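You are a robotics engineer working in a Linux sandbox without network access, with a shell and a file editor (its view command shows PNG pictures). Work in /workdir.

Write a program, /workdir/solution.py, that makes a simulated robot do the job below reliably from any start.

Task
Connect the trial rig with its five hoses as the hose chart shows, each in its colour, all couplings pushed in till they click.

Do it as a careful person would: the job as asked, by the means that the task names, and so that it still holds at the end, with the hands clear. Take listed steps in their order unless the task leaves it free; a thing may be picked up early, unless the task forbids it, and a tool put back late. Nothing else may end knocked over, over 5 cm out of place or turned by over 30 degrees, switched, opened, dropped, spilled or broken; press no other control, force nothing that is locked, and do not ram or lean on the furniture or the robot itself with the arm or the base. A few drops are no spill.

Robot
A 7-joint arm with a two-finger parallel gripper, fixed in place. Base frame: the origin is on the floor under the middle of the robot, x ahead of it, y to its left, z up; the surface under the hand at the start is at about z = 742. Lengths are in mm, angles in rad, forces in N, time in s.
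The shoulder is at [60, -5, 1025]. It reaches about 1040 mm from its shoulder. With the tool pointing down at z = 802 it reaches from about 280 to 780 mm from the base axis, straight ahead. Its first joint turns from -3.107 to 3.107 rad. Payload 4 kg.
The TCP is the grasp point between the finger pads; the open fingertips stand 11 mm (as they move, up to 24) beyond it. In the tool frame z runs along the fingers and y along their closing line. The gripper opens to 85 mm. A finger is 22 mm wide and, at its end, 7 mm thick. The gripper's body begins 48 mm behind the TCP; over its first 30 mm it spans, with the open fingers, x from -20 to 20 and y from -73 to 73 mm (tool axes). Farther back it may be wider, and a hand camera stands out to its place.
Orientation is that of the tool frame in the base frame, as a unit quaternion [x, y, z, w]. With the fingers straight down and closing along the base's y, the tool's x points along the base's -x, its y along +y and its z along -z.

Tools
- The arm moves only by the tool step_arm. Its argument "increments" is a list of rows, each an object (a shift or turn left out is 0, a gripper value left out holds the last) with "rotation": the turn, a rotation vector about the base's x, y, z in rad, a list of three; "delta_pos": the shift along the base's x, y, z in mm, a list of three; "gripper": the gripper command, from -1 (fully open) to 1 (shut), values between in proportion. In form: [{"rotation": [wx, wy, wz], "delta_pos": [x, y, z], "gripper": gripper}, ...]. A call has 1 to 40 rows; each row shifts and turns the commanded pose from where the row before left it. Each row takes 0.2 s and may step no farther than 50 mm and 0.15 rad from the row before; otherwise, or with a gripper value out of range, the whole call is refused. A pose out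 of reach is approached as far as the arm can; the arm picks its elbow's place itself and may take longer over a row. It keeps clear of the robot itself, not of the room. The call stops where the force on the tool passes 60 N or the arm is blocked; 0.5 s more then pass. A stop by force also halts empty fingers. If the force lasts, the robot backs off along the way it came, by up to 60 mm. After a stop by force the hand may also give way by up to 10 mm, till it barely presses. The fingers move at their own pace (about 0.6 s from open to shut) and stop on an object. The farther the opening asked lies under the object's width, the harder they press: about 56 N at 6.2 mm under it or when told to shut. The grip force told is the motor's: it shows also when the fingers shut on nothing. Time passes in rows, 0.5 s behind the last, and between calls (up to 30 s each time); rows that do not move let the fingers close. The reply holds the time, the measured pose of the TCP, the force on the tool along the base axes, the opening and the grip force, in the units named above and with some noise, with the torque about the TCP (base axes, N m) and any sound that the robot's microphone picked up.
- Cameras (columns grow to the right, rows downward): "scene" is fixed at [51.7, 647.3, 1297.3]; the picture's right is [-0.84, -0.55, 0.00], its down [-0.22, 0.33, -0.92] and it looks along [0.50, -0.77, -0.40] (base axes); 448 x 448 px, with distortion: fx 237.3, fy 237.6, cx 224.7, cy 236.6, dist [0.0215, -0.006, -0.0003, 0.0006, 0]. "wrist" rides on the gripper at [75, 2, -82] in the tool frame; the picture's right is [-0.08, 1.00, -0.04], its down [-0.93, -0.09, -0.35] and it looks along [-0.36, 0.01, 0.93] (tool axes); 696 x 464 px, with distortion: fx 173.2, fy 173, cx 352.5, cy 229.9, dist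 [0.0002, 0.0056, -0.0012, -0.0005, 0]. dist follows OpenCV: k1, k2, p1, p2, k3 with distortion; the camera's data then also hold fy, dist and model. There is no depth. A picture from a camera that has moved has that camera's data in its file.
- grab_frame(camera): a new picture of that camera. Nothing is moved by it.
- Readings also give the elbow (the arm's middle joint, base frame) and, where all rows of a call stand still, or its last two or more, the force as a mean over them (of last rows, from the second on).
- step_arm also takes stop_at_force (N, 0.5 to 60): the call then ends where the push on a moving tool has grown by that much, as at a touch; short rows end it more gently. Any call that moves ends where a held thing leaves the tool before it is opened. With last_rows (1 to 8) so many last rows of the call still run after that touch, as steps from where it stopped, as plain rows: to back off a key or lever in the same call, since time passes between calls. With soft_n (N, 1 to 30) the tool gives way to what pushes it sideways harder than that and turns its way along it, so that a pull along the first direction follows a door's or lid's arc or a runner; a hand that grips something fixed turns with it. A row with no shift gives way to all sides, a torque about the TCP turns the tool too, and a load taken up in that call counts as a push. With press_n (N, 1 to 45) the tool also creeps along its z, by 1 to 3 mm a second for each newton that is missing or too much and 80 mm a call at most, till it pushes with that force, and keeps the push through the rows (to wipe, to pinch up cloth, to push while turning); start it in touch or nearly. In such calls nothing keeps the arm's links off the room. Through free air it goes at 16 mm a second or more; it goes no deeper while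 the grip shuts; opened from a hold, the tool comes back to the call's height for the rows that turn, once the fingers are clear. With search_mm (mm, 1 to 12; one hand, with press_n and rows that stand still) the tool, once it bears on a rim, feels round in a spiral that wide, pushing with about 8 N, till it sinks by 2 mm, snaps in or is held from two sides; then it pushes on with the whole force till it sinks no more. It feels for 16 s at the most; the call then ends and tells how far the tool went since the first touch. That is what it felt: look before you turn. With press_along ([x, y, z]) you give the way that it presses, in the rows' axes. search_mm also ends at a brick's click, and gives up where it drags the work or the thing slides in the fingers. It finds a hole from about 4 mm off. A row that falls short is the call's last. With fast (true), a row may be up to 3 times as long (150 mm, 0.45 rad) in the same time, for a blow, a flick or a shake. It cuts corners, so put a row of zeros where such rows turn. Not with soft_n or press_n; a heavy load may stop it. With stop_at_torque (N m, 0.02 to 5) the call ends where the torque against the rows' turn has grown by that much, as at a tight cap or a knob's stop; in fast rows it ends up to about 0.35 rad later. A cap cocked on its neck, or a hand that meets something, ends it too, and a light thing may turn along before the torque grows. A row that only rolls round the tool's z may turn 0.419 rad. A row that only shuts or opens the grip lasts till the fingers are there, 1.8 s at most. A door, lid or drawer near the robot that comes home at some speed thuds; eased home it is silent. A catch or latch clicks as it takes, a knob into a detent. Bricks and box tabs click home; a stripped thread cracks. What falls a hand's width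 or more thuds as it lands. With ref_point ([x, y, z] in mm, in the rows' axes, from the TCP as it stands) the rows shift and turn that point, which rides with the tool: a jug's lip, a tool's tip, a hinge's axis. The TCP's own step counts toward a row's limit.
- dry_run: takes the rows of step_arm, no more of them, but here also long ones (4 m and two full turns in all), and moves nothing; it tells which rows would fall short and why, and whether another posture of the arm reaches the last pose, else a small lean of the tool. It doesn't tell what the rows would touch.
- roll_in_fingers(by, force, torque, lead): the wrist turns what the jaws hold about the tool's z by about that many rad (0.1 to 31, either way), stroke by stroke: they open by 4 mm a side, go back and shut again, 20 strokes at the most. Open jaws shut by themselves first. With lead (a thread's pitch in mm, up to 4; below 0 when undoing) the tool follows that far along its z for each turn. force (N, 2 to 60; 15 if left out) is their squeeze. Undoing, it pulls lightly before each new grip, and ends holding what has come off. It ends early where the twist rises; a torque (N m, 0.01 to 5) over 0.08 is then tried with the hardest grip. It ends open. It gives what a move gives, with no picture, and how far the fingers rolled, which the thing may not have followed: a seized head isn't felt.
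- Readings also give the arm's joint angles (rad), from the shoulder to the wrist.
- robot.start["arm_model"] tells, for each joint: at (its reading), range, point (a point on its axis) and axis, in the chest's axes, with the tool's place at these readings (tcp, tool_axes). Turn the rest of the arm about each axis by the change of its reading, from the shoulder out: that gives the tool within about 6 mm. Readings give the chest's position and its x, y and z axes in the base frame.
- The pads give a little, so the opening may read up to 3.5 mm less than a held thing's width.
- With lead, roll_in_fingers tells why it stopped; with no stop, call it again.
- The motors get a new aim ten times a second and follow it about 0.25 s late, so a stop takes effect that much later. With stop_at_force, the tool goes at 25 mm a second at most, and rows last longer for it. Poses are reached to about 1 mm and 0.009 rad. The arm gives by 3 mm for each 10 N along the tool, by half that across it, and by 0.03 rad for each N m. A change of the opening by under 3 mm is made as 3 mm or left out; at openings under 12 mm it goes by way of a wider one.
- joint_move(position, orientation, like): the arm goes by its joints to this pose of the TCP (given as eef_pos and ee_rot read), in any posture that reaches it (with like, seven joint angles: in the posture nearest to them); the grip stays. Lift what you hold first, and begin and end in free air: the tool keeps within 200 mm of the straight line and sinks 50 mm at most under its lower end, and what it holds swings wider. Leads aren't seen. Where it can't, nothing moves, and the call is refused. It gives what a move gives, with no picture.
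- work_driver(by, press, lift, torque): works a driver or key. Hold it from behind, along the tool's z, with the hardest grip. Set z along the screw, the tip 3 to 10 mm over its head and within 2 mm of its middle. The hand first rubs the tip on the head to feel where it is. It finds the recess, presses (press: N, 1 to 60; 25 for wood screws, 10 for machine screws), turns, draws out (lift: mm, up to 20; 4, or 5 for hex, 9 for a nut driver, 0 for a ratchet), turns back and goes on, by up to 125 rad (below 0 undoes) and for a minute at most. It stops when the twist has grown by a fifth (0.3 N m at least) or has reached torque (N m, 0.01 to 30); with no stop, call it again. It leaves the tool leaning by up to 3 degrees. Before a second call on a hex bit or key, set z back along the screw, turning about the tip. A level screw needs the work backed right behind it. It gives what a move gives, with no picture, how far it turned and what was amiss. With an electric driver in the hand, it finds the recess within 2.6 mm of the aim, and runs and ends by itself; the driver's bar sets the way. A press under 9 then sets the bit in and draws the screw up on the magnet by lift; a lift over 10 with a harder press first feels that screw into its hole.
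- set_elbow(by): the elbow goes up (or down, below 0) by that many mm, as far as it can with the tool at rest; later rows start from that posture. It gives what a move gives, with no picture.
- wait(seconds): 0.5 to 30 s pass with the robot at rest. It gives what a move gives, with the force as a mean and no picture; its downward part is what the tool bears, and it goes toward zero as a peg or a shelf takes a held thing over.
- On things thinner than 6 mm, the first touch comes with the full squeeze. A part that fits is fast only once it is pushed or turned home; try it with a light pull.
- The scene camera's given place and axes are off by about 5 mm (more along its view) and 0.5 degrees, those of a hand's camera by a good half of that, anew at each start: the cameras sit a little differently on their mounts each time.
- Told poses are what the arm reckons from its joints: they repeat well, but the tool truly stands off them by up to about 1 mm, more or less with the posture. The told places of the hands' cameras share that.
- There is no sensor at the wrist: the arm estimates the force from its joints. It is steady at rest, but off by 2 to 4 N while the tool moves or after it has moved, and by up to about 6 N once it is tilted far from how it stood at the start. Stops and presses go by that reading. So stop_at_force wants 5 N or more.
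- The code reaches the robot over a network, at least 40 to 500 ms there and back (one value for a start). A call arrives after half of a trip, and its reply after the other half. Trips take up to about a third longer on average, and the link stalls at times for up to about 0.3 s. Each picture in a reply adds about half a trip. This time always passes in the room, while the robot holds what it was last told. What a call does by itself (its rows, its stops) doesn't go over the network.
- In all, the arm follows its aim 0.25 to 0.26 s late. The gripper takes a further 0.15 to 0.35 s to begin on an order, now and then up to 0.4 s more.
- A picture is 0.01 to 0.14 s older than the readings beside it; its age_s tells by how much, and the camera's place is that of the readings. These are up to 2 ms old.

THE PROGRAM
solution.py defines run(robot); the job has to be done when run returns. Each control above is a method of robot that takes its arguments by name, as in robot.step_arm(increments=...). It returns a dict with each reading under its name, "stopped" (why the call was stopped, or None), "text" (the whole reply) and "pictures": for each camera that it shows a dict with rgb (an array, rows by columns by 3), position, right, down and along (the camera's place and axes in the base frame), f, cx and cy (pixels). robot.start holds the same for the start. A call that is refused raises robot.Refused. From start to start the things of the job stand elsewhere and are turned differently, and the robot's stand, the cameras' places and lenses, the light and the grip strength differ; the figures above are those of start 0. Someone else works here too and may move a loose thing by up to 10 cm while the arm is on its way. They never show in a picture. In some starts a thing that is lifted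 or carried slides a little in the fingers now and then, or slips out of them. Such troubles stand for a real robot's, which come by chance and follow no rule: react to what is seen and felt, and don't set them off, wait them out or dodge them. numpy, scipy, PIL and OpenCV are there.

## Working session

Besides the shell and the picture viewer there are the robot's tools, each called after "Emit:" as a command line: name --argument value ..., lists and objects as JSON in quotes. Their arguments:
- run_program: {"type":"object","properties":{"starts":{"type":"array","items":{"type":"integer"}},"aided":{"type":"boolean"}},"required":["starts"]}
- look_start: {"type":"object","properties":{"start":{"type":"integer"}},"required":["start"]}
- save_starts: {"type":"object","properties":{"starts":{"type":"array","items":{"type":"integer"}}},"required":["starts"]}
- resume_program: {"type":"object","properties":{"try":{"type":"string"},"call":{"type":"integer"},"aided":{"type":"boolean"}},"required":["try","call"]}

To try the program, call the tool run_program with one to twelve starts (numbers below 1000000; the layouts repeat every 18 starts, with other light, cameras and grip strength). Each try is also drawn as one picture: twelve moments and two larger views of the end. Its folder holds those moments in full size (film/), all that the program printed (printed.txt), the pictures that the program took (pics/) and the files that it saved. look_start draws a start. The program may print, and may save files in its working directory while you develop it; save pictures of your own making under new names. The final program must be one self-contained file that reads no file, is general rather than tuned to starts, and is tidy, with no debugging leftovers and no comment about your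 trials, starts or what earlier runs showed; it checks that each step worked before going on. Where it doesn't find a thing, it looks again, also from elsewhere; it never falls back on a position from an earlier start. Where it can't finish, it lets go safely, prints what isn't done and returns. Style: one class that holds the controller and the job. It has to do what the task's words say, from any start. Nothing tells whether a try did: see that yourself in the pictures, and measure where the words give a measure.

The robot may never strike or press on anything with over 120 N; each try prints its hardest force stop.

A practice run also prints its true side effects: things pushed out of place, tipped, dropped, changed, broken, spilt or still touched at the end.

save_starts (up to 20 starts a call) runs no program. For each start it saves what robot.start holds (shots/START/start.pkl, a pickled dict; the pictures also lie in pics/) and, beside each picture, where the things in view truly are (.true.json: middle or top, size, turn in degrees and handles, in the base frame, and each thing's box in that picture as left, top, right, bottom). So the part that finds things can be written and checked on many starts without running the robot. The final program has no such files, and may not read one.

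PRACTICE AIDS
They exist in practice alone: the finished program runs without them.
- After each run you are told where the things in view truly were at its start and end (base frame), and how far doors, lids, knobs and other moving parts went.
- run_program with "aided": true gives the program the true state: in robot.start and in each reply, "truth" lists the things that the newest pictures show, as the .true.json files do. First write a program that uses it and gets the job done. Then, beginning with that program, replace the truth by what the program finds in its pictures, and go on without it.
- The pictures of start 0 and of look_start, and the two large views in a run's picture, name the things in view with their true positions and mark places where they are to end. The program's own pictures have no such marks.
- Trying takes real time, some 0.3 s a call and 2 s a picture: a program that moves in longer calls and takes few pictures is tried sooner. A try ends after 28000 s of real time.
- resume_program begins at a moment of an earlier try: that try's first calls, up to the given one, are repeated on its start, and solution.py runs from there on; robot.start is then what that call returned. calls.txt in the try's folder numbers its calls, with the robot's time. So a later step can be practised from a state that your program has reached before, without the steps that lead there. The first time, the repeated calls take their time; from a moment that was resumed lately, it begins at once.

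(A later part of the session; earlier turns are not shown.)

```bash
cd /workdir && cat src/50_grip.py src/60_hand.py
```

```text
    # ---------------------------------------------------------------- grips

    def hand_at(self, grip, pose):
        """The hand's pose that holds the gripped part at a pose (s, t, h, turn, dip)."""
        axes = hand_axes(self.yaw + pose[3], grip['lean'] - pose[4])
        place = self.to_base(self.along(np.asarray(pose, float), grip['shift']))
        return place - (self.finger_tip(2 * grip['radius']) - grip['depth']) * axes[:, 2], axes

    def clearance(self, hand, opening, balls):
        """The gaps between the hand, with all that is between its fingers, and some balls."""
        x, y, z = ((self.to_base(balls[:, :3]) - hand[0]) @ hand[1]).T
        back = self.finger_tip(opening) - z
        gaps = []
        for start, width, thickness in ((0, 11, 6.5), (9, 11, 12.5), (35, 20, 15), (41, 20, 32), (55, 20, 45)):
            beyond = np.array([np.abs(x) - width, np.abs(y) - opening / 2 - thickness, start - back])
            gaps.append(np.linalg.norm(np.maximum(beyond, 0), axis=0) + np.minimum(beyond.max(0), 0))
        gaps.append(np.linalg.norm(np.array([x, y, z]).T - self.eye, axis=1) - 25)
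        return np.min(gaps, 0) - balls[:, 3]

    def can_stand(self, hand):
        """Whether the hand reaches a pose and keeps off the rig there."""
        corners = [(x, y * side, z) for side in (-1, 1) for xs, y, z in
                   (((-11, 11), 22, 24), ((-20, 20), 45, -12), ((-40, 40), 60, -55), ((-70, 100), 45, -95)) for x in xs]
        s, t, h = self.to_rig(hand[0] + np.array(corners) @ hand[1].T).T
        hits = self.beside_rig(s) & (((t < 1) & (h < self.UNIT_SIZE + 10)) | (t < -55))
        return self.spare_reach(*hand) > 8 and not hits.any()

    def grips(self, end):
        """All ways to take a hose near one end. Those marked as true hold the coupling so that it can be plugged."""
        body = end['body']
        run = np.r_[0, np.cumsum(np.linalg.norm(np.diff(body[:, :3], axis=0), axis=1))] - self.OUTLINE[0, 0]
        others = [other for colour, other in self.bodies.items() if colour != end['colour']]
        # pose of the part, shift of the fingers along it, its radius, how far it is behind the sleeve, cost
        spots = [(end['pose'], shift, self.SLEEVE_RADIUS, 0, cost) for shift, cost in
                 ((-3, 0), (-6, 1), (-9, 3), (-14, 5), (4, 2), (11, 5), (15, 8))] + [(end['pose'], -25, 4.5, 0, 7)]
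        for k in range(9, len(body) // 2, 2):
            s, t, h = unit(body[k - 2, :3] - body[k + 2, :3])
            spots.append((np.r_[body[k, :3], np.arctan2(-s, -t), -np.arcsin(h)], 0, self.HOSE_RADIUS, run[k], 3 + run[k] / 3))
        for (pose, shift, radius, behind, cost), pitch, margin in itertools.product(
                spots, (-0.15, 0.0, 0.1, 0.2, 0.3, 0.4, 0.5, 0.6), (7, 4, 2)):
            balls = np.vstack(others + [body[(run > behind - shift + 30) | ((run < behind - 30) & (behind > 0))]])
            backward = abs(wrap(pose[3])) > self.MOST_TURN
            pose = np.r_[pose[:3], wrap(pose[3] + np.pi * backward), -pose[4] if backward else pose[4]]
            shift = -shift if backward else shift
            depth = min(8.0, (max(self.along(pose, shift)[2], radius) - 11 * abs(np.sin(pitch))) / np.cos(pitch))
            grip = {'end': end, 'pose': pose, 'shift': shift, 'radius': radius, 'behind': behind, 'backward': backward,
                    'lean': pitch + pose[4], 'depth': depth, 'opening': 2 * (radius + margin)}
            hand = self.hand_at(grip, pose)
            if depth < 1.5 or not self.can_stand(hand):
                continue
            gaps = self.clearance(hand, grip['opening'], balls)
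            give = np.clip(balls[:, 2] / 4 - 1, 0, 8) * (balls[:, 3] == self.HOSE_RADIUS)  # raised hoses bend aside
            grip['gap'] = np.min(gaps + give, initial=20)
            grip['true'] = -10 - 10 * grip['lean'] < shift < 0 and not backward and 0.22 < grip['lean'] < 0.7
            tried = sum(np.linalg.norm(place - self.along(pose, shift)) < 5 for place in self.misses)
            grip['cost'] = (cost + 0.5 * (7 - margin) + 3 * max(0, 2 - grip['gap']) + 0.7 * np.max(2 - gaps, initial=0)
                            + 5 * abs(grip['lean'] - self.best_lean) + 0.5 * max(0, 4 - depth) + 4 * tried)
            yield grip

    def overlaid(self, end):
        """For each hose that lies on this one, how much it is in the way when this end is lifted."""
        body, found = end['body'], {}
        for colour, other in {**self.bodies, end['colour']: body}.items():
            apart = np.linalg.norm(body[:, None, :2] - other[:, :2], axis=-1)
            under, over = np.nonzero((apart < 0.75 * (body[:, 3:] + other[:, 3])) & (other[:, 2] > body[:, 2:3] + 2))
            if colour == end['colour']:
                under = under[over > under + 12]
            if len(under):
                found[colour] = 20 - 8 * under.min() / len(body)
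        return found

    # ------------------------------------------------------------- handling

    def within_reach(self, hand):
        position, axes = hand
        while self.spare_reach(position, axes) < 15:
            position = position + 5 * unit((self.shoulder - position) * [1, 1, 0])
        return position, axes

    def drawn_back(self, hand, distance):
        return hand[0] - distance * hand[1][:, 2], hand[1]

    def settle(self):
        """Take out what the hand stands off its commanded pose."""
        goal = self.aim[0]
        for _ in range(2):
            self.step([{'delta_pos': np.clip(goal - self.pose()[0], -4, 4).tolist()}])

    def still_there(self, end):
        view = self.classify(self.shoot())
        nudges = np.array(list(itertools.product((-2, 0, 2), (-2, 0, 2), [0], [0], [0])))
        views = self.views_of([view], end['colour'], end['pose'][:3])
        return not views or self.coupling_score(views, end['colour'], end['pose'] + nudges).max() > 0.25

    def take(self, grip):
        """Take hold, unless the coupling has moved. Returns whether the hand holds what it should."""
        hand = self.hand_at(grip, grip['pose'])
        self.take_posture()
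        self.move(self.within_reach(self.drawn_back(hand, 110)), opening=self.WIDE)
        self.doubted = not self.doubted and not self.still_there(grip['end'])
        if self.doubted:
            return False
        self.move(self.within_reach(self.drawn_back(hand, 60)), opening=grip['opening'], pace=10)
        if not self.move(self.drawn_back(hand, 16), pace=5, stop_at_force=15):
            return False
        self.settle()
        if not self.move(self.drawn_back(self.aim, -16), pace=2.5, stop_at_force=15):
            return False
        self.set_opening(0)
        position, axes = self.pose()
        grip['width'] = self.reading['opening']
        grip['depth'] += (position - hand[0]) @ axes[:, 2]
        return -4 < grip['width'] - 2 * grip['radius'] < 2.5

    def holds(self, grip):
        return self.reading['opening'] > grip['width'] - 2.5

    def carry(self, grip, *poses, **options):
        """Move the held part through poses, nose up where they are far. Returns whether it got there, still held."""
        path = []
        for pose in np.array(poses, float):
            while self.spare_reach(*self.hand_at(grip, pose)) < 15 and grip['lean'] - pose[4] < 0.5 + pose[2] / 500:
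                pose[4] -= 0.03
            path.append(self.within_reach(self.hand_at(grip, pose)))
        return self.move(*path, **options) and self.holds(grip)

    def fly(self, grip, s, t, turn=0.0):
        """Lift a hose, wholly unless its other end is plugged in, and bring it over a place."""
        position, axes = self.pose()
        now = np.r_[0, 0, 0, wrap(np.arctan2(-axes[0, 1], axes[1, 1]) - self.yaw), 0]
        now[:3] = (position - self.hand_at(grip, now)[0]) @ self.rig_axes().T
        clear = [[now[0], max(now[1], 45), now[2] + 8, now[3], 0],
                 [now[0], max(now[1], 55), max(now[2] + 10, self.HOP_HEIGHT), now[3], 0]]
        if any(end['colour'] == grip['end']['colour'] and end['port'] is not None for end in self.ends):
            return self.carry(grip, *clear, [s, t, self.HOP_HEIGHT, turn, 0], pace=16, stop_at_force=14)
        if not self.carry(grip, *clear, [now[0], np.clip(now[1], 55, 110), self.CARRY_HEIGHT, now[3], 0], pace=16):
            return False
        self.take_posture()
        return self.carry(grip, [s, t, self.CARRY_HEIGHT, turn, 0], pace=20)

    def let_go(self, grip):
        self.set_opening(2 * grip['radius'] + 10)
        self.aim = self.pose()
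        clear = self.drawn_back(self.aim, 60)
        self.move(clear, self.within_reach((clear[0] + UP * max(0, 150 - self.to_rig(clear[0])[2]), clear[1])), pace=20)

    def park(self, grip, s, t):
        """Lay the held hose down with its coupling at s, t."""
        turn = np.copysign(self.MOST_TURN, grip['pose'][3]) * grip['backward']
        t_held = t + min(grip['behind'], 120)
        return (self.fly(grip, s, t, turn) and self.carry(grip, [s, t_held, 40, turn, 0], pace=14)
                and self.carry(grip, [s, t_held, 11, turn, 0], pace=4, stop_at_force=15))

    def plug(self, grip, port):
        """Bring the held coupling to its port, so that a free end lands near the rig beside it, and push it in."""
        mouth, end = self.ports[port], grip['end']
        before = [mouth, self.NOSE + 8, self.PORT_HEIGHT, 0, 0]
        if end['port'] is not None:
            return self.push_home(grip, port)
        if self.is_loose(end['colour']):
            narrow = any(0 < (self.ports[other] - mouth) * end['side'] < 120 for other in self.clicked)
            s = mouth - end['side'] * (25 if narrow else 5)
            landed = self.fly(grip, s, 55) and self.carry(grip, [s, 15, 280, 0, 0], [s, 15, 220, 0, 0],
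                                                          [s, 55, 130, 0, 0], [s, 50, self.HOP_HEIGHT, 0, 0], pace=12)
        else:
            landed = self.fly(grip, mouth, 50)
        if not (landed and self.carry(grip, before, pace=5, stop_at_force=15)):
            return False
        for search in (5, 9):
            self.settle()
            self.step([{}] * 2, press_n=9, search_mm=search, press_along=heading(self.yaw).tolist())
            went = (self.pose()[0] - self.hand_at(grip, before)[0]) @ heading(self.yaw)
            if self.click_heard or went > 11.5:
                return self.push_home(grip, port)
            if not self.carry(grip, before, pace=5):
                break
        return False

    def push_home(self, grip, port):
        """Push the coupling on till it clicks, else draw it out with a light pull. Returns whether it stays in.

        The hand gives way to the sides and is turned against the arm's sag, since a tilted nose wedges in the bore.
        Whenever the coupling sticks, the hand nods a little farther, and in the end it pushes harder.
        """
        way, mouth = heading(self.yaw), self.to_base(self.port_place(port))
        nods = 0.03 * np.array([0, -1, -2, -1, 0, 1, 2, 3, 4, 3, 1, -1, -3, -4, -3, -1])
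        stages = [(5, 0)] * 2 + [(push, nod) for push in self.PUSHES for nod in nods]
        for _ in range(70):
            if self.click_heard or not stages:
                break
            (position, axes), (push, nod), force = self.pose(), stages[0], np.array(self.reading['wrist_force'])
            turn = Rotation.from_matrix(hand_axes(self.yaw, grip['lean'] + nod) @ axes.T).as_rotvec().clip(-0.07, 0.07)
            aside = force - (force @ way) * way
            shift = np.clip(0.5 * (push + force @ way), -4, 4) * way + np.clip(0.2 * aside, -1.5, 1.5)
            self.step([{'delta_pos': (shift + np.cross(turn, position - mouth)).tolist(), 'rotation': turn.tolist()}])
            if (self.pose()[0] - position - np.cross(turn, position - mouth)) @ way < 0.5 and -force @ way > 0.8 * push - 5:
                stages.pop(0)
        self.move(self.pose(), pace=8)
        if self.click_heard:
            return True
        self.best_lean = min(self.best_lean + 0.2, 0.6)
        return not self.move((self.aim[0] - 22 * way, self.aim[1]), pace=2, stop_at_force=9)
```

```bash
cd /workdir && cat src/70_plan.py; cat build.py rec.py devc.py exp.py; cat lg.sh ed.py
```

```text
    # ----------------------------------------------------------------- plan

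    def make_plan(self):
        """Order the hoses so that each one's free end comes to lie clear of the couplings plugged in before.

        The plan lists each colour with the ports that may be plugged first. It is built from the last hose backward.
        """
        left, self.plan = list(range(len(self.COLOURS))), []
        while left:
            rooms = {}
            for colour in left:
                taken = self.ports[[port for other in left if other != colour for port in self.links[other]]]
                rests = self.ports[self.links[colour]] + [self.LEG_GAP, -self.LEG_GAP]
                rooms[colour] = np.min(np.abs(rests[:, None] - taken), 1, initial=45)
            colour = max(left, key=lambda colour: (rooms[colour].max(), self.links[colour][1]))
            self.plan.insert(0, (colour, self.links[colour][rooms[colour] == rooms[colour].max()]))
            left.remove(colour)

    def undone(self):
        return [entry for entry in self.plan if not self.clicked.issuperset(self.links[entry[0]])]

    def is_loose(self, colour):
        return colour in self.bodies and all(end['port'] is None for end in self.ends if end['colour'] == colour) \
            and self.clicked.isdisjoint(self.links[colour])

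    def in_the_way(self, colour):
        """The loose hoses that have to be moved before this one is plugged in."""
        low, high = self.ports[self.links[colour]]
        found = set()
        for other, body in self.bodies.items():
            s, t, _, radius = body.T
            inside = np.minimum(s - low, high - s) + np.where(radius > self.HOSE_RADIUS, 25, 0)
            if other != colour and self.is_loose(other) and ((inside > 0) & (t < 230)).any():
                found.add(other)
        for _ in self.COLOURS:
            for end in self.ends:
                if end['colour'] == colour or end['colour'] in found:
                    found |= set(filter(self.is_loose, self.overlaid(end)))
        return {other for other in found if self.parked.count(other) < 4}

    def free_place(self, grip):
        """Where (s, t) to lay a hose down so that it lies alone and doesn't hinder those that come before it."""
        end = grip['end']
        colour, side = end['colour'], end['side']
        balls = np.vstack([np.zeros((0, 4))] + [body for other, body in self.bodies.items() if other != colour])
        if not self.is_loose(colour):
            balls, anchor = np.vstack([balls, end['body'][-15:]]), end['body'][-1, 0]
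            upright = dict(grip, lean=0.3, shift=0, depth=4)
            return max(itertools.product(anchor - side * np.arange(55, 95, 5), [self.NOSE + 4]), key=lambda place:
                       self.clearance(self.hand_at(upright, [*place, self.SLEEVE_RADIUS, 0, 0]), 30, balls).min(initial=20))
        before = itertools.takewhile(lambda entry: entry[0] != colour, self.undone())
        stretches = [self.ports[self.links[other]] + [-25, 25] for other, _ in before]

        def cost(s):
            low, high = sorted([s - side * 20, s + side * 110])
            beyond = max(self.bench_span[0] + 30 - low, high - self.bench_span[1] + 30, 0)
            beyond += max(0, 30 - self.spare_reach(*self.hand_at(grip, [low, 70, 10, 0, 0])))
            crowd = np.max(np.minimum(balls[:, 0] - low, high - balls[:, 0]) + 28, initial=0)
            hinders = sum(max(0, min(high - a, b - low, 30) + 5) / (1 + k) for k, (a, b) in enumerate(stretches))
            return 5 * beyond + 2 * crowd + hinders + abs(s - end['pose'][0]) / 200

        return min(np.arange(*self.bench_span, 5), key=cost), 70

    def best_plug(self, colour, first_ports):
        """The best grip and the port for the next end of a hose, or None."""
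        ends = [end for end in self.ends if end['colour'] == colour]
        free = [port for port in self.links[colour] if port not in self.clicked]
        stuck = [end for end in ends if end['port'] in free]
        choices = []
        for end in stuck or [end for end in ends if end['port'] is None]:
            port = end['port'] if stuck else free[0 if end['side'] > 0 else -1]
            if self.is_loose(colour) and not (port in first_ports and (end['plain'] or self.parked.count(colour) > 2)):
                continue
            seat = [self.ports[port], self.SLEEVE_HALF - 20, self.PORT_HEIGHT, 0, 0]
            choices += [(grip, port) for grip in self.grips(end)
                        if grip['true'] and (stuck or grip['gap'] > -1 - self.parked.count(colour))
                        and self.spare_reach(*self.hand_at(grip, seat)) > 12]
        return min(choices, key=lambda choice: choice[0]['cost'], default=None)

    def advance(self):
        """Do the one next thing: lay a hose out of the way, or plug an end in."""
        colour, first_ports = self.undone()[0]
        movers = self.in_the_way(colour)
        choice = None if movers else self.best_plug(colour, first_ports)
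        if choice:
            (grip, *goal), act = choice, self.plug
        else:
            ends = [end for end in self.ends if end['colour'] in (movers or {colour}) and end['port'] is None]
            grips = [(grip['cost'] + burden, grip) for end in ends for burden in [sum(self.overlaid(end).values())]
                     for grip in self.grips(end)]
            if not grips:
                return
            grip, act = min(grips, key=lambda entry: entry[0])[1], self.park
            goal = self.free_place(grip)
        self.click_heard = False
        taken = self.take(grip)
        if not (taken and act(grip, *goal)):
            self.misses.append(self.along(grip['pose'], grip['shift']))
            if taken and choice and self.holds(grip):
                self.park(grip, *self.free_place(grip))
        elif not choice:
            self.parked.append(grip['end']['colour'])
        self.let_go(grip)
        if choice and self.click_heard:
            self.clicked.update(goal)

    def connect(self):
        low, high = -60.0, self.ports[-1] + 60
        for _ in range(self.ROUNDS):
            self.survey(low, high)
            for colour, ports in enumerate(self.links):
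                ends = [end for end in self.ends if end['colour'] == colour and end['whole']]
                if ends:
                    self.clicked -= set(ports) - {end['port'] for end in ends}
            if not self.undone():
                return
            if len(self.ends) < self.PORTS and high - low < self.ports[-1] + 480:
                low, high = -160.0, self.ports[-1] + 330
                continue
            self.advance()
            spread = np.concatenate([body[:, 0] for body in self.bodies.values()]
                                    + [self.to_rig(self.pose()[0])[0] + [-60, 60]])
            low, high = max(min(spread.min(), -30), -160), max(spread.max(), self.ports[-1] + 30)

    def run(self):
        self.take_posture()
        if not self.find_rig():
            return print('Not done: the row of ports was not found; no hose is connected.')
        if not self.read_chart():
            return print('Not done: the hose chart could not be read; no hose is connected.')
        self.make_plan()
        self.connect()
        for colour, _ in self.undone():
            print(f'Not done: the {self.COLOURS[colour]} hose is not connected at both ends.')
import sys,glob
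core=''.join(open(f).read() for f in sorted(glob.glob('/workdir/src/*.py')))
open('/workdir/core.py','w').write(core)
extra=''.join(open('/workdir/'+f).read() for f in sys.argv[1:])
open('/workdir/solution.py','w').write(core+('\n\n'+extra if extra else ''))
import pickle, time, traceback, sys
class Rec:
    def __init__(self, robot, start=None):
        self._r = robot; self.start = start or robot.start; self.Refused = robot.Refused
        self.f = open('calls.pkl', 'wb'); self.n = 0; self.truth = robot.start.get('truth')
        self._put('start', {}, self.start)
    def _put(self, name, kw, r):
        st = [f.name for f in traceback.extract_stack()[:-2] if f.filename.endswith('solution.py')]
        r = dict(r); r['pictures'] = {k: dict(p, rgb=cv2.imencode('.png', np.asarray(p['rgb']))[1]) for k, p in r.get('pictures', {}).items()}
        pickle.dump((self.n, name, kw, r, st), self.f); self.f.flush()
    def note(self, **kw):
        pickle.dump((self.n, 'note', kw, {}, []), self.f); self.f.flush()
    def __getattr__(self, name):
        def call(**kw):
            r = getattr(self._r, name)(**kw); self.n += 1
            self.truth = r.get('truth')
            self._put(name, kw, r)
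            return r
        return call
class Dev(HoseJob):
    ROUNDS = 26
    def log(self, *a):
        with open('log.txt', 'a') as f: print('[%d t%d]' % (self.robot.n, self.reading['time_s']), *a, file=f)
        self.fails += 'FAIL' in str(a)
    def make_plan(self):
        super().make_plan()
        self.robot.note(ports=self.ports, origin=self.origin, yaw=self.yaw, eye_error=self.eye_error, links=self.links, plan=self.plan)
        self.log('plan', [(self.COLOURS[c], self.links[c].tolist()) for c, l in self.plan], 'f', self.focal)
    def survey(self, low, high):
        if self.fails >= self.MAXF or len(self.parked) > 10: raise KeyboardInterrupt
        n = self.robot.n; super().survey(low, high)
        self.robot.note(survey=(n, low, high), ends=self.ends, bodies=self.bodies, bench_span=self.bench_span, clicked=set(self.clicked), parked=list(self.parked), misses=list(self.misses))
        bad = [self.COLOURS[c] for c in range(5) if sum(e['colour'] == c and e['whole'] for e in self.ends) < 2]
        if bad: self.log('survey: not whole', bad)
    def take(self, grip):
        n = self.robot.n; ok = super().take(grip)
        self.robot.note(take=n, grip=grip, ok=ok)
        self.log('take', self.COLOURS[grip['end']['colour']], np.round(grip['pose'][:3]), np.round(grip['pose'][3:], 2), ' '.join('%s %.1f' % (k[:3], grip.get(k, -1)) for k in ('shift', 'behind', 'lean', 'opening', 'gap', 'width')), 'F%d' % self.reading['gripper_force'], 'ok' if ok else 'FAIL %s' % self.reading['stopped'])
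        return ok
    def park(self, grip, s, t):
        ok = super().park(grip, s, t); self.log('  park', round(s), t, 'ok' if ok else 'FAIL %s' % self.reading['stopped']); return ok
    def plug(self, grip, port):
        n = self.robot.n; ok = super().plug(grip, port)
        self.robot.note(plug=n, port=port, ok=ok, grip=grip)
        self.log('  plug', port, 'peak %d' % self.peak, 'ok' if self.click_heard else 'FAIL %s' % self.reading['stopped'], self.robot.n - self.n0); return ok
    def push_home(self, grip, port):
        self.peak = 0; self.n0 = self.robot.n; return super().push_home(grip, port)
    peak = n0 = fails = 0
    MAXF = 4
    def step(self, rows, **kw):
        ok = super().step(rows, **kw); r = self.reading['stopped'] or (not ok and 'SHORT ' + str(self.reading['joint angles'])); self.peak = max(self.peak, np.linalg.norm(self.reading['wrist_force']))
        if 'search_mm' in kw: self.log('    search', self.reading.get('the tool went since the first touch'), (r or '')[18:50])
        elif r: self.log('    STOP', r[:90])
        if self.reading.get('heard') not in (None, 'snap'): self.log('    HEARD', self.reading['heard'])
        return ok
def run(robot):
    t = time.time(); j = Dev(Rec(robot))
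    try: j.run()
    except KeyboardInterrupt: print('aborted')
    print('clicked', len(j.clicked), 'parked', len(j.parked), 'misses', len(j.misses), 'wall', round(time.time() - t))
#!/bin/bash
# compact logs: only plugs, failures and specials
for d in runs/$1*; do echo "== $d"; python3 - $d <<'P'
import sys,re
out=[]
for l in open(sys.argv[1]+'/log.txt'):
    l=l.rstrip(); n=l[1:].split()[0]; b=l.split('] ',1)[1].strip()
    if b.startswith('take') and b.endswith('ok'): out.append('%s:%s'%(n,b.split()[1][0].upper()))
    elif b.startswith('park') and b.endswith('ok'): out.append('>'+b.split()[1])
    elif b.startswith('plug') and ' ok' in b: w=b.split(); out.append('P%s(%sN,%s)'%(w[1],w[3],w[-1]))
    elif b.startswith('search'): out.append('s')
    elif b.startswith('plan'): pass
    else: out.append('\n   '+n+' '+re.sub(r'stopped in |; the comm.*|the force on the tool ','',b)[:150]+'\n')
print(re.sub(r'\n\s*\n','\n',' '.join(out)).rstrip())
P
done
def sub(fn,a,b):
    fn='/workdir/src/'+fn
    s=open(fn).read(); assert s.count(a)==1,(fn,s.count(a),a); open(fn,'w').write(s.replace(a,b))
def cut(fn,a,b,new):
    fn='/workdir/src/'+fn
    s=open(fn).read(); i=s.index(a); k=s.index(b,i+1) if b else len(s); open(fn,'w').write(s[:i]+new+s[k:])
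```

```bash
cd /workdir && cat src/20_rig.py src/30_chart.py
```

```text
    # ------------------------------------------------------------------ rig

    def ring_candidates(self, view):
        """Places at the ports' height of brass spots of a ring's size on a dark ground."""
        rgb = cv2.GaussianBlur(view['rgb'], (0, 0), 0.7)
        warmth = (rgb[..., 0] - rgb[..., 2]) / (rgb[..., 0] + rgb[..., 2] + 30)
        light = rgb[..., :2].mean(-1)
        found = []
        for level in (0.22, 0.15, 0.08, 0.3):
            count, labels, stats, middles = cv2.connectedComponentsWithStats((warmth > level).astype(np.uint8))
            places = self.cast(view, middles, UP * (self.origin[2] + self.PORT_HEIGHT))
            for k in range(1, count):
                x, y, w, h, area = stats[k]
                depth = (places[k] - view['at']) @ view['axes'][2]
                radius = self.RING_RADIUS * view['lens'][0, 0] / max(depth, 1.0)
                if not (80 < depth < 900 and 0.8 < area / radius ** 2 < 5 and 1.4 < max(w, h) / radius < 4):
                    continue
                window = np.s_[max(y - 4, 0):y + h + 4, max(x - 4, 0):x + w + 4]
                spot = labels[window] == k
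                around = ndimage.binary_dilation(spot, iterations=3) & ~ndimage.binary_dilation(spot)
                if (np.median(light[window][around]) < 0.85 * np.percentile(light[window][spot], 70)
                        and np.median(warmth[window][around]) < np.percentile(warmth[window][spot], 70) - 0.13
                        and all(np.linalg.norm(places[k] - other) > 15 for other in found)):
                    found.append(places[k])
        return np.array(found).reshape(-1, 3)

    @staticmethod
    def longest_row(places):
        """The most places that lie well apart on one line."""
        best = places[:0]
        for a, b in itertools.combinations(places, 2):
            if not 80 < np.linalg.norm(b - a) < 720:
                continue
            along = unit(b - a)
            run = (places - a) @ along
            near = (np.abs(np.cross(along, places - a)[:, 2]) < 7) & (run > -1) & (run < (b - a) @ along + 1)
            row = places[near][np.argsort(run[near])]
            row = row[np.r_[True, np.diff(row @ along) > 35]]
            if len(row) > len(best):
                best = row
        return best

    def face_row(self, row):
        """Set the rig's frame by a row of ports; returns their s."""
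        middle = row.mean(0)
        along = np.linalg.svd(row - middle)[2][0]
        ahead = np.cross(UP, along)
        ahead *= np.sign(ahead @ (middle - self.shoulder))
        self.yaw = np.arctan2(ahead[1], ahead[0])
        self.origin = middle - UP * self.PORT_HEIGHT
        self.origin = self.to_base([self.to_rig(row)[:, 0].min(), 0, 0])
        return np.sort(self.to_rig(row)[:, 0])

    def find_row(self):
        """Find the row of ports roughly; returns their s, or None."""
        for swing in (0.0, -0.7, 0.6, -1.3, 1.2):
            self.move((np.array([*(390 * heading(swing + 0.25)[:2]), self.origin[2] + 270]), hand_axes(swing, 0.3)))
            row = self.longest_row(self.ring_candidates(self.shoot()))
            if len(row) < 5:
                continue
            span, seen = self.face_row(row)[-1], np.zeros((0, 3))
            for s in (span / 2, span / 2 - 200, span / 2 + 200, span / 2 - 330, span / 2 + 330):
                seen = np.vstack([seen, self.ring_candidates(self.look_from([s, 240, 270], pitch=0.4))])
                row = self.longest_row(seen[np.abs(self.to_rig(seen)[:, 1]) < 40])
                if len(row) == self.PORTS:
                    return self.face_row(row)
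        return None

    def port_place(self, port):
        return np.array([self.ports[port], 0.0, self.PORT_HEIGHT])

    def beside_rig(self, s):
        return (s > -self.UNIT_SIZE) & (s < self.ports[-1] + self.UNIT_SIZE)

    def sight_ring(self, view, port, reach):
        """The pixel of a port's middle, sought within reach mm of where it is expected, or None."""
        grid = np.arange(-reach - 15, reach + 15.1, 0.5)
        across, up = np.meshgrid(grid, grid)
        place = self.port_place(port)
        pixels = self.project(view, self.to_base(place + np.stack([across, 0 * up, up], -1)))
        rim = self.project(view, self.to_base(place + [[-14, 0, 0], [14, 0, 0], [0, 0, -14], [0, 0, 14]]))
        size = np.linalg.svd([rim[1] - rim[0], rim[3] - rim[2]])[1][1]
        off_axis = unit(self.to_base(place) - view['at']) @ view['axes'][2]
        if size < 8 or off_axis < 0.66 or rim.min() < 2 or (rim > np.array(view['rgb'].shape[1::-1]) - 3).any():
            return None
        patch = self.sample(view['rgb'] @ np.float32([1.0, 0.3, -0.7]), pixels)
        radius = np.hypot(across, up)[2 * reach:-2 * reach, 2 * reach:-2 * reach]
        ring = np.float32((radius > self.BORE_RADIUS) & (radius < self.RING_RADIUS))
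        match = cv2.matchTemplate(patch, cv2.GaussianBlur(ring, (0, 0), 30 / size), cv2.TM_CCOEFF_NORMED)
        i, k = np.unravel_index(match.argmax(), match.shape)
        if match[i, k] < 0.82 or not (0 < i < 4 * reach and 0 < k < 4 * reach):
            return None
        peak = [n + (a - c) / (2 * (a - 2 * b + c)) for n, (a, b, c) in
                ((k, match[i, k - 1:k + 2]), (i, match[i - 1:i + 2, k]))]
        return self.project(view, self.to_base(place + [peak[0] / 2 - reach, 0, peak[1] / 2 - reach]))

    def adjust(self, views, reach):
        """Fit the rig's frame, the ports and the camera's mount to the rings in all views."""
        views = [self.mounted(view, self.eye_error) for view in views]
        sights = [{port: pixel for port in range(self.PORTS)
                   if (pixel := self.sight_ring(view, port, reach)) is not None} for view in views]
        guess = np.r_[np.zeros(6), self.origin, self.yaw, self.ports[1:]]
        spread = np.r_[[2.5] * 3, [0.005] * 3, [20.0] * 3, 0.05, [20.0] * (self.PORTS - 1)]

        def misses(x):
            values = guess + x * spread
            self.eye_error, self.origin, self.yaw = values[:6], values[6:9], values[9]
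            self.ports = np.r_[0.0, values[10:]]
            middles = self.to_base([self.port_place(port) for port in range(self.PORTS)])
            return np.concatenate([0.3 * x] + [
                (self.project(self.mounted(view, self.eye_error), middles[list(seen)]) - list(seen.values())).ravel()
                for view, seen in zip(views, sights) if seen])

        left = misses(least_squares(misses, np.zeros(len(guess)), loss='soft_l1', f_scale=0.5).x)[len(guess):]
        counts = [sum(port in seen for seen in sights) for port in range(self.PORTS)]
        return min(counts) >= 2 and np.median(np.abs(left)) < 0.7

    def find_rig(self):
        """Find the ports and measure them from many sides."""
        for lift in (0, 30, -20):
            self.ports = self.find_row()
            if self.ports is None:
                continue
            end = self.ports[-1]
            stations = [(end - 90, 150, 190, 0, 0.45, 0), (end - 30, 150, 210, 0.7, 0.45, 0),
                        (end - 260, 150, 210, -0.7, 0.45, 0), (end / 2, 120, 240, 0, 0.1, 0.45),
                        (end / 2, 190, 170, 0, 0.7, 0), (end / 2, 120, 240, 0, 0.1, -0.45),
                        (260, 150, 210, 0.7, 0.45, 0), (60, 150, 210, -0.7, 0.45, 0), (110, 150, 190, 0, 0.45, 0)]
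            views = [self.look_from([s, t, h + lift], *turns) for s, t, h, *turns in stations]
            if [self.adjust(views, reach) for reach in (20, 12, 5)][-1]:
                return True
        return False

    # ---------------------------------------------------------------- chart

    def scan_chart(self, view):
        """Scan the chart like a bar code. Returns the colours of each line that crosses all ten drawn hose ends."""
        s, h = np.meshgrid(np.arange(-250.0, self.ports[-1] + 250), np.arange(50.0, 800.0, 2))
        readings = []
        for slope in np.linspace(-0.06, 0.06, 7):
            plane = np.stack([s, np.full_like(s, -self.CHART_DISTANCE), h + slope * (s - s.mean())], -1)
            rgb = self.sample(view['rgb'], self.project(view, self.to_base(plane)))
            pale = cv2.GaussianBlur(rgb, (0, 0), 1).min(-1)
            outlines = cv2.findContours(np.uint8(pale > 0.7 * np.percentile(pale, 97)), cv2.RETR_EXTERNAL,
                                        cv2.CHAIN_APPROX_SIMPLE)[0]
            if not outlines:
                continue
            sheet = cv2.fillPoly(np.zeros(s.shape, np.uint8), [max(outlines, key=cv2.contourArea)], 1)
            sheet = cv2.erode(sheet, np.ones((7, 21)))
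            rgb = cv2.blur(rgb, (3, 3)) + 10
            ink = np.log(cv2.morphologyEx(rgb, cv2.MORPH_CLOSE, np.ones((1, 25))) / rgb)
            ink = ndimage.gaussian_filter1d(ink, 3, 1) * sheet[..., None]
            for line in ink[sheet.any(1)]:
                marks = line[find_peaks(line.mean(1), prominence=0.035, distance=14)[0]]
                colours = tuple(self.ink_colour(mark) for mark in marks)
                if sorted(colours) == sorted(2 * list(range(len(self.COLOURS)))):
                    readings.append(colours)
        return readings

    def ink_colour(self, ink):
        """The hose's colour that a mark stands for, from how much red, green and blue it takes from the paper."""
        if np.ptp(ink) < 0.08:
            return self.COLOURS.index('white')
        hue = np.arctan2(ink[1] - ink[2], ink[1] - ink[0])
        return int(np.abs(wrap(hue - np.radians(self.HUES))).argmin())

    def read_chart(self):
        """Set the two ports of each hose. Two pictures have to agree."""
        verdicts = []
        for shift, t, pitch in ((0, 0, 1.0), (60, -30, 1.1), (-60, -30, 1.1), (0, 80, 0.9), (150, 0, 1.2), (-150, 0, 1.2)):
            readings = self.scan_chart(self.look_from([self.ports[-1] / 2 + shift, t, 400], pitch=pitch))
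            verdict = max(readings, key=readings.count, default=None)
            if readings.count(verdict) < 4:
                continue
            if verdict in verdicts:
                self.links = [np.flatnonzero(np.array(verdict) == colour) for colour in range(len(self.COLOURS))]
                return True
            verdicts.append(verdict)
        return False
```

```bash
cd /workdir && cat sh2.py t17.py t16.py t14.py mkres.py e1.py; ./lg.sh 016; free -m; nproc
```

```text
from lib import *
def show(d,lo,hi,j=None):
  if j is None: j,cs=job('runs/'+d)
  else: cs=calls('runs/'+d)
  for n,name,kw,r,st in cs:
    if lo<=n<=hi and name!='note' and 'eef_pos' in r:
        R=Rotation.from_quat(r['ee_rot']).as_matrix(); A=j.rig_axes(); p=np.array(r['eef_pos'])+19*R[:,2]
        e=Rotation.from_matrix(R@np.diag([-1,1,-1])).as_euler('ZXY')
        T=[t for t in r.get('truth') or [] if 'coupl' in t['name']]
        t=min(T,key=lambda t:np.linalg.norm(t['centre']-p),default=None)
        M=np.array(r['ft_torque'])-np.cross(0.019*R[:,2],r['wrist_force'])
        with np.printoptions(precision=3):
          print(n,np.round(j.to_rig(p),1),np.round([e[0]-j.yaw,-e[2],e[1]],3),'F',np.round(A@r['wrist_force']).astype(int),'o',r['opening'],t and (np.round(j.to_rig(np.array(t['centre'])),1).tolist(),t.get('tilt'),round(float(t['yaw']-np.degrees(j.yaw))%180-90)),r.get('heard',''),(r['stopped'] or '')[18:34])
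if __name__=='__main__': show(sys.argv[1],int(sys.argv[2]),int(sys.argv[3]))
from lib import *
import glob
def load(j,p,R,e):
    z=R[:,2]; w=p-j.hand_length*z; f=unit(w-e); m=np.cross(z,heading(j.yaw))*(j.hand_length+19)/1000
    return 8.6/np.maximum(np.abs(unit(np.cross(f,z))@m),np.abs(f@m))
for d in sorted(glob.glob('runs/%s*'%sys.argv[1])):
    j,cs=job(d); C={c[0]:c for c in cs if c[1]!='note'}; out=[]
    for c in cs:
        if c[1]=='note' and 'plug' in c[2]:
            H=[C[n] for n in range(c[2]['plug']+1,c[0]+1) if 'push_home' in C[n][4]]
            if not H: continue
            r=H[0][3]; j.reading=r; p,R=j.pose(); e=np.array(r['elbow']); ax=unit(p-j.hand_length*R[:,2]-j.shoulder)
            up=unit(UP-ax*ax[2]); sw=np.arctan2((e-j.shoulder)@np.cross(ax,up),(e-j.shoulder)@up)
            A=np.arange(-1.2,1.21,0.1); E=j.shoulder+Rotation.from_rotvec((A-sw)[:,None]*ax).apply(e-j.shoulder); L=load(j,p,R,E)
            out.append('p%d:%d(%.1f)'%(c[2]['port'],load(j,p,R,e),sw))
            if d[-2:]=='10' and len(out)in(2,5) or d[-2:]=='15' and len(out) in (7,9): print(c[2]['port'],np.round(L[::2]),np.round(r['joint angles'],2))
    print(d[10:],' '.join(out))
print(j.hand_length)
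from lib import *
import glob
def st(j,r):
    R=Rotation.from_quat(r['ee_rot']).as_matrix(); p=np.array(r['eef_pos'])+19*R[:,2]
    e=Rotation.from_matrix(R@np.diag([-1,1,-1])).as_euler('ZXY')
    t=min([t for t in r['truth'] if 'coupl' in t['name']],key=lambda t:np.linalg.norm(t['centre']-p))
    q=j.to_rig(np.array(t['centre'])); l=(t['centre']-np.array(r['eef_pos']))@R
    return 't%.0f h%.0f ti%d pi%.2f x%.0f d%.0f'%(q[1],q[2],t['tilt'],-e[2],-l[0],23.5-l[2])
lim=int(sys.argv[2])
for d in sorted(glob.glob('runs/%s*'%sys.argv[1])):
    j,cs=job(d); C={c[0]:c for c in cs if c[1]!='note'}
    for c in cs:
        if c[1]=='note' and 'plug' in c[2]:
            P=[C[n] for n in range(c[2]['plug']+1,c[0]+1)]
            S=[x for x in P if 'search_mm' in x[2]]; H=[x for x in P if 'push_home' in x[4]]
            if S and (len(H)>lim or len(S)>1):
                print(d[10:],c[2]['plug'],'p%d'%c[2]['port'],'n%d'%len(H),'|',st(j,C[c[2]['plug']][3])[8:],'|',st(j,C[S[0][0]-1][3]),'|',st(j,S[0][3]))
from lib import *
for a in sys.argv[1:]:
    d,n=a.split(':'); j,cs=job('runs/'+d)
    N=[c for c in cs if c[1]=='note' and 'survey' in c[2] and c[0]<=int(n)][-1][2]
    for k,v in N.items():
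        if k!='survey': setattr(j,k,v)
    colour,fp=j.undone()[0]; t=time.time(); mv=j.in_the_way(colour); ch=j.best_plug(colour,fp)
    print(a,j.COLOURS[colour],mv,ch and (np.round(ch[0]['pose'],2),{k:round(float(ch[0][k]),1) for k in('shift','lean','opening','gap','depth','cost')},ch[1]),round(time.time()-t,1))
# mkres.py run call expfile... : solution.py for resume_program
import sys,pickle,base64,os
from lib import *
j,cs=job('runs/'+sys.argv[1]); S={k:v for k,v in vars(j).items() if k not in('robot','reading','aim')}
for c in cs:
    if c[1]=='note' and c[0]<=int(sys.argv[2]): S.update(c[2])
for k in ('survey','take','plug','ok','port'): S.pop(k,None)
st=dict(cs[0][3]); st['pictures']={'wrist':{k:v for k,v in st['pictures']['wrist'].items() if k!='rgb'}}; st.pop('truth',0)
open('state.py','w').write('import base64\nSTATE,START=pickle.loads(base64.b64decode(%r))\n'%base64.b64encode(pickle.dumps((S,st))).decode()+'''
def resumed(cls, robot):
    now = robot.start
    START['pictures']['wrist']['rgb'] = np.zeros((4, 4, 3), np.uint8)
    j = cls(Rec(robot, START))
    for k, v in STATE.items(): setattr(j, k, v)
    j.reading = now; j.aim = j.pose()
    j.robot.note(**{k: STATE[k] for k in ('ports', 'origin', 'yaw', 'eye_error', 'links', 'plan')})
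    return j
''')
os.system('python3 build.py rec.py state.py '+' '.join(sys.argv[3:]))
def run(robot):
    j = resumed(Dev, robot)
    port = int(np.abs(j.ports - j.to_rig(j.pose()[0])[0]).argmin())
    j.step([{}] * 2, press_n=9, search_mm=5, press_along=heading(j.yaw).tolist())
    print(port, j.push_home(j.grip, port), j.robot.n)
== runs/016_start1
55:Y >760 91:G >920 131:R >390 169:B >165 207:B s P4(18N,6) 254:B s P1(2N,1) 294:R s P2(25N,8) 343:R s P5(22N,7) 389:Y s P0(18N,7) 439:Y s P3(18N,6) 484:W >675 522:G s P6(17N,6) 569:G s P8(14N,5) 609:W s P9(24N,8) 654:W s P7(22N,7)
== runs/016_start10
55:Y >-50 89:R >807 127:G s P1(28N,10) 176:G s P4(27N,8) 221:R s P2(26N,8) 268:R s P5(29N,8) 311:Y s 
   329 STOP row 1: the arm was blocked
   338 STOP row 1: the arm was blocked
 P0(28N,30) 
   378 take yellow [92. 28.  8.] [-0.45  0.01] shi -14.0 beh 0.0 lea 0.6 ope 24.2 gap 2.9 wid 5.7 F94 FAIL None
 406:Y 
   407 STOP row 8: passed its limit at 65 N (the readings are from af
   407 park -45 70 FAIL row 8: passed its limit at 65 N (the readings are from after the stop)
 437:Y 
   448 STOP row 1: the arm was blocked
   457 STOP row 1: the arm was blocked
   466 STOP row 1: the arm was blocked
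   476 STOP row 1: the arm was blocked
   485 STOP row 1: the arm was blocked
   494 STOP row 1: the arm was blocked
   503 STOP row 1: the arm was blocked
   509 STOP row 5: changed by as much as was asked
   509 plug 0 peak 31 FAIL row 5: changed by as much as was asked
 539:Y 
   550 STOP row 1: the arm was blocked
   561 STOP row 1: the arm was blocked
   571 STOP row 1: the arm was blocked
   580 STOP row 1: the arm was blocked
   589 STOP row 1: the arm was blocked
   598 STOP row 1: the arm was blocked
   607 STOP row 1: the arm was blocked
   611 STOP row 5: changed by as much as was asked
   611 plug 0 peak 32 FAIL row 5: changed by as much as was asked
== runs/016_start11
55:Y >-55 89:G >774 127:R s P4(28N,8) 174:R s P1(30N,9) 220:R 
   221 STOP row 1: changed by as much as was asked
   221 plug 1 peak 30 FAIL row 1: changed by as much as was asked
   222 STOP row 1: changed by as much as was asked
   222 park 184 30.0 FAIL row 1: changed by as much as was asked
 254:R 
   281 STOP row 1: the arm was blocked
   295 STOP row 1: the arm was blocked
   304 STOP row 5: changed by as much as was asked
   304 plug 1 peak 44 FAIL row 5: changed by as much as was asked
 336:R 
   337 STOP row 1: changed by as much as was asked
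   337 plug 1 peak 44 FAIL row 1: changed by as much as was asked
   338 STOP row 1: changed by as much as was asked
   338 park 188 30.0 FAIL row 1: changed by as much as was asked
== runs/016_start12
55:Y >-45 89:R >697 125:G s s 
   153 STOP row 1: the held thing left the tool
   188 STOP row 4: the held thing left the tool
   188 plug 4 peak 45 FAIL row 4: the held thing left the tool
 220:G P4(35N,12) 264:G s P1(31N,10) 311:R s P2(26N,9) 359:R s P5(35N,15) 409:Y s 
   430 STOP row 1: the arm was blocked
 P0(32N,26) 472:Y s P3(35N,20) 525:W >720 561:B s 
   587 STOP row 1: the held thing left the tool
   616 plug 6 peak 46 FAIL None 48
 646:B s 
   685 STOP row 1: the arm was blocked (hand on something outside)
   697 STOP row 1: the arm was blocked (hand on something outside)
   714 plug 6 peak 45 FAIL None 61
 >395 748:B s 
   800 plug 6 peak 51 FAIL None 45
== runs/016_start13
55:Y >40 87:R >690 121:G s P4(26N,9) 167:G s P1(24N,9) 211:R s 
   234 STOP row 1: the arm was blocked
 P2(33N,27) 275:R s P5(35N,13) 321:Y s P0(20N,9) 367:Y s P3(31N,9) 409:B >685 443:W >765 479:B s P6(24N,7) 525:B s P8(28N,8) 570:W s P9(23N,8) 617:W 
   618 STOP row 4: passed its limit at 87 N (the readings are from af
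   618 plug 9 peak 23 FAIL row 4: passed its limit at 87 N (the readings are from after the stop)
   619 STOP row 3: passed its limit at 91 N (the readings are from af
   619 park 675 70 FAIL row 3: passed its limit at 91 N (the readings are from after the stop)
 649:W 
   680 STOP row 1: the arm was blocked
   695 STOP row 1: the arm was blocked
   704 STOP row 4: changed by as much as was asked
   704 plug 9 peak 48 FAIL row 4: changed by as much as was asked
 734:W 
   735 STOP row 5: passed its limit at 80 N (the readings are from af
   735 plug 9 peak 48 FAIL row 5: passed its limit at 80 N (the readings are from after the stop)
   736 STOP row 3: passed its limit at 82 N (the readings are from af
   736 park 675 70 FAIL row 3: passed its limit at 82 N (the readings are from after the stop)
== runs/016_start14
99:G >750 135:B s P4(22N,7) 179:B s P1(17N,6) 220:R >903 260:G s P2(18N,6) 307:G s P5(22N,7) 353:Y s P0(20N,6) 400:Y s P3(25N,7) 446:W >675 484:R s P6(17N,5) 530:R s P8(16N,6) 571:W s P9(19N,6) 614:W 
   615 STOP row 5: the held thing left the tool
   615 plug 9 peak 19 FAIL row 5: the held thing left the tool
 645:W 
   660 STOP row 1: the arm was blocked (hand on something outside)
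   673 STOP row 1: the arm was blocked (hand on something outside)
   683 STOP row 1: the arm was blocked (hand on something outside)
   692 STOP row 1: the arm was blocked (hand on something outside)
   701 STOP row 1: the arm was blocked (hand on something outside)
   710 STOP row 1: the arm was blocked (hand on something outside)
   717 STOP row 4: changed by as much as was asked
   717 plug 9 peak 35 FAIL row 4: changed by as much as was asked
 747:W 
   773 STOP row 1: the arm was blocked (hand on something outside)
   788 STOP row 1: the arm was blocked (hand on something outside)
   799 STOP row 4: changed by as much as was asked
   799 plug 9 peak 49 FAIL row 4: changed by as much as was asked
 829:W 
   871 STOP row 3: changed by as much as was asked
   871 plug 9 peak 48 FAIL row 3: changed by as much as was asked
== runs/016_start15
55:Y >660 89:G >890 127:R s P4(31N,9) 177:R s P1(27N,9) 225:G s P2(32N,10) 276:G s P5(34N,14) 325:Y s P0(29N,8) 
   370 take yellow [73. 28.  9.] [-0.15 -0.04] shi -3.0 beh 0.0 lea 0.5 ope 20.2 gap 3.7 wid 0.0 F39 FAIL None
 398:Y s P3(29N,9) 440:W >675 474:B s P8(32N,9) 518:B s P6(32N,10) 563:W s P9(29N,8) 608:W s P7(30N,8)
== runs/016_start2
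55:Y >40 
   86 STOP row 7: changed by as much as was asked
   86 take green [235. 158.   9.] [-0.15  0.04] shi -3.0 beh 0.0 lea 0.3 ope 20.2 gap -1.0 wid -1.0 F0 FAIL row 7: changed by as much as was asked
 116:G >676 150:R >812 188:W >417 226:W >607 264:B s 
   308 STOP row 1: the arm was blocked
   321 STOP row 6: changed by as much as was asked
   321 plug 4 peak 45 FAIL row 6: changed by as much as was asked
 355:B P4(35N,14) 403:B s P1(43N,33) 475:G s P2(35N,19) 535:G s P5(35N,13) 587:Y s P0(34N,18) 
   642 STOP row 9: changed by as much as was asked
   642 take yellow [82. 31.  8.] [-0.43  0.  ] shi -3.0 beh 0.0 lea 0.6 ope 30.2 gap 3.4 wid -1.0 F1 FAIL row 9: changed by as much as was asked
 676:Y s 
   714 STOP row 1: the arm was blocked (hand on something outside)
   728 plug 3 peak 45 FAIL None 47
   731 STOP row 5: changed by as much as was asked
   731 park 57 30.0 FAIL row 5: changed by as much as was asked
== runs/016_start3
77:G >720 113:Y >850 152:R >-45 192:G s 
   226 STOP row 1: the arm was blocked (hand on something outside)
   238 STOP row 1: the arm was blocked (hand on something outside)
   250 STOP row 1: the arm was blocked (hand on something outside)
   261 STOP row 1: the arm was blocked (hand on something outside)
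   262 STOP row 1: the held thing left the tool
   271 plug 1 peak 42 FAIL None 72
 307:G P1(15N,6) 349:G s P4(10N,5) 395:R s 
   433 STOP row 1: the arm was blocked (hand on something outside)
   451 STOP row 1: the arm was blocked (hand on something outside)
   459 STOP row 4: the held thing left the tool
   459 plug 2 peak 45 FAIL row 4: the held thing left the tool
 495:R P2(14N,5) 534:R s P5(3N,1) 574:R 
   575 STOP row 2: changed by as much as was asked
   575 plug 2 peak 4 FAIL row 2: changed by as much as was asked
   576 STOP row 2: changed by as much as was asked
   576 park 289 30.0 FAIL row 2: changed by as much as was asked
== runs/016_start5
55:G >760
== runs/016_start6

   47 survey: not whole ['yellow']
 55:G >855
== runs/016_start7
56:G >810 94:B s P4(13N,5) 138:B s P1(3N,1) 176:R >485 212:G s P2(4N,1) 252:G s P5(28N,7) 294:Y s P0(12N,5) 336:Y s P3(13N,5) 374:R s P6(3N,1) 
   402 survey: not whole ['yellow']
 438:R s P8(2N,1) 472:W s P9(4N,1) 510:W s P7(3N,1)
               total        used        free      shared  buff/cache   available
Mem:            3983         351        2636          13        1229        3631
Swap:              0           0           0
2
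```

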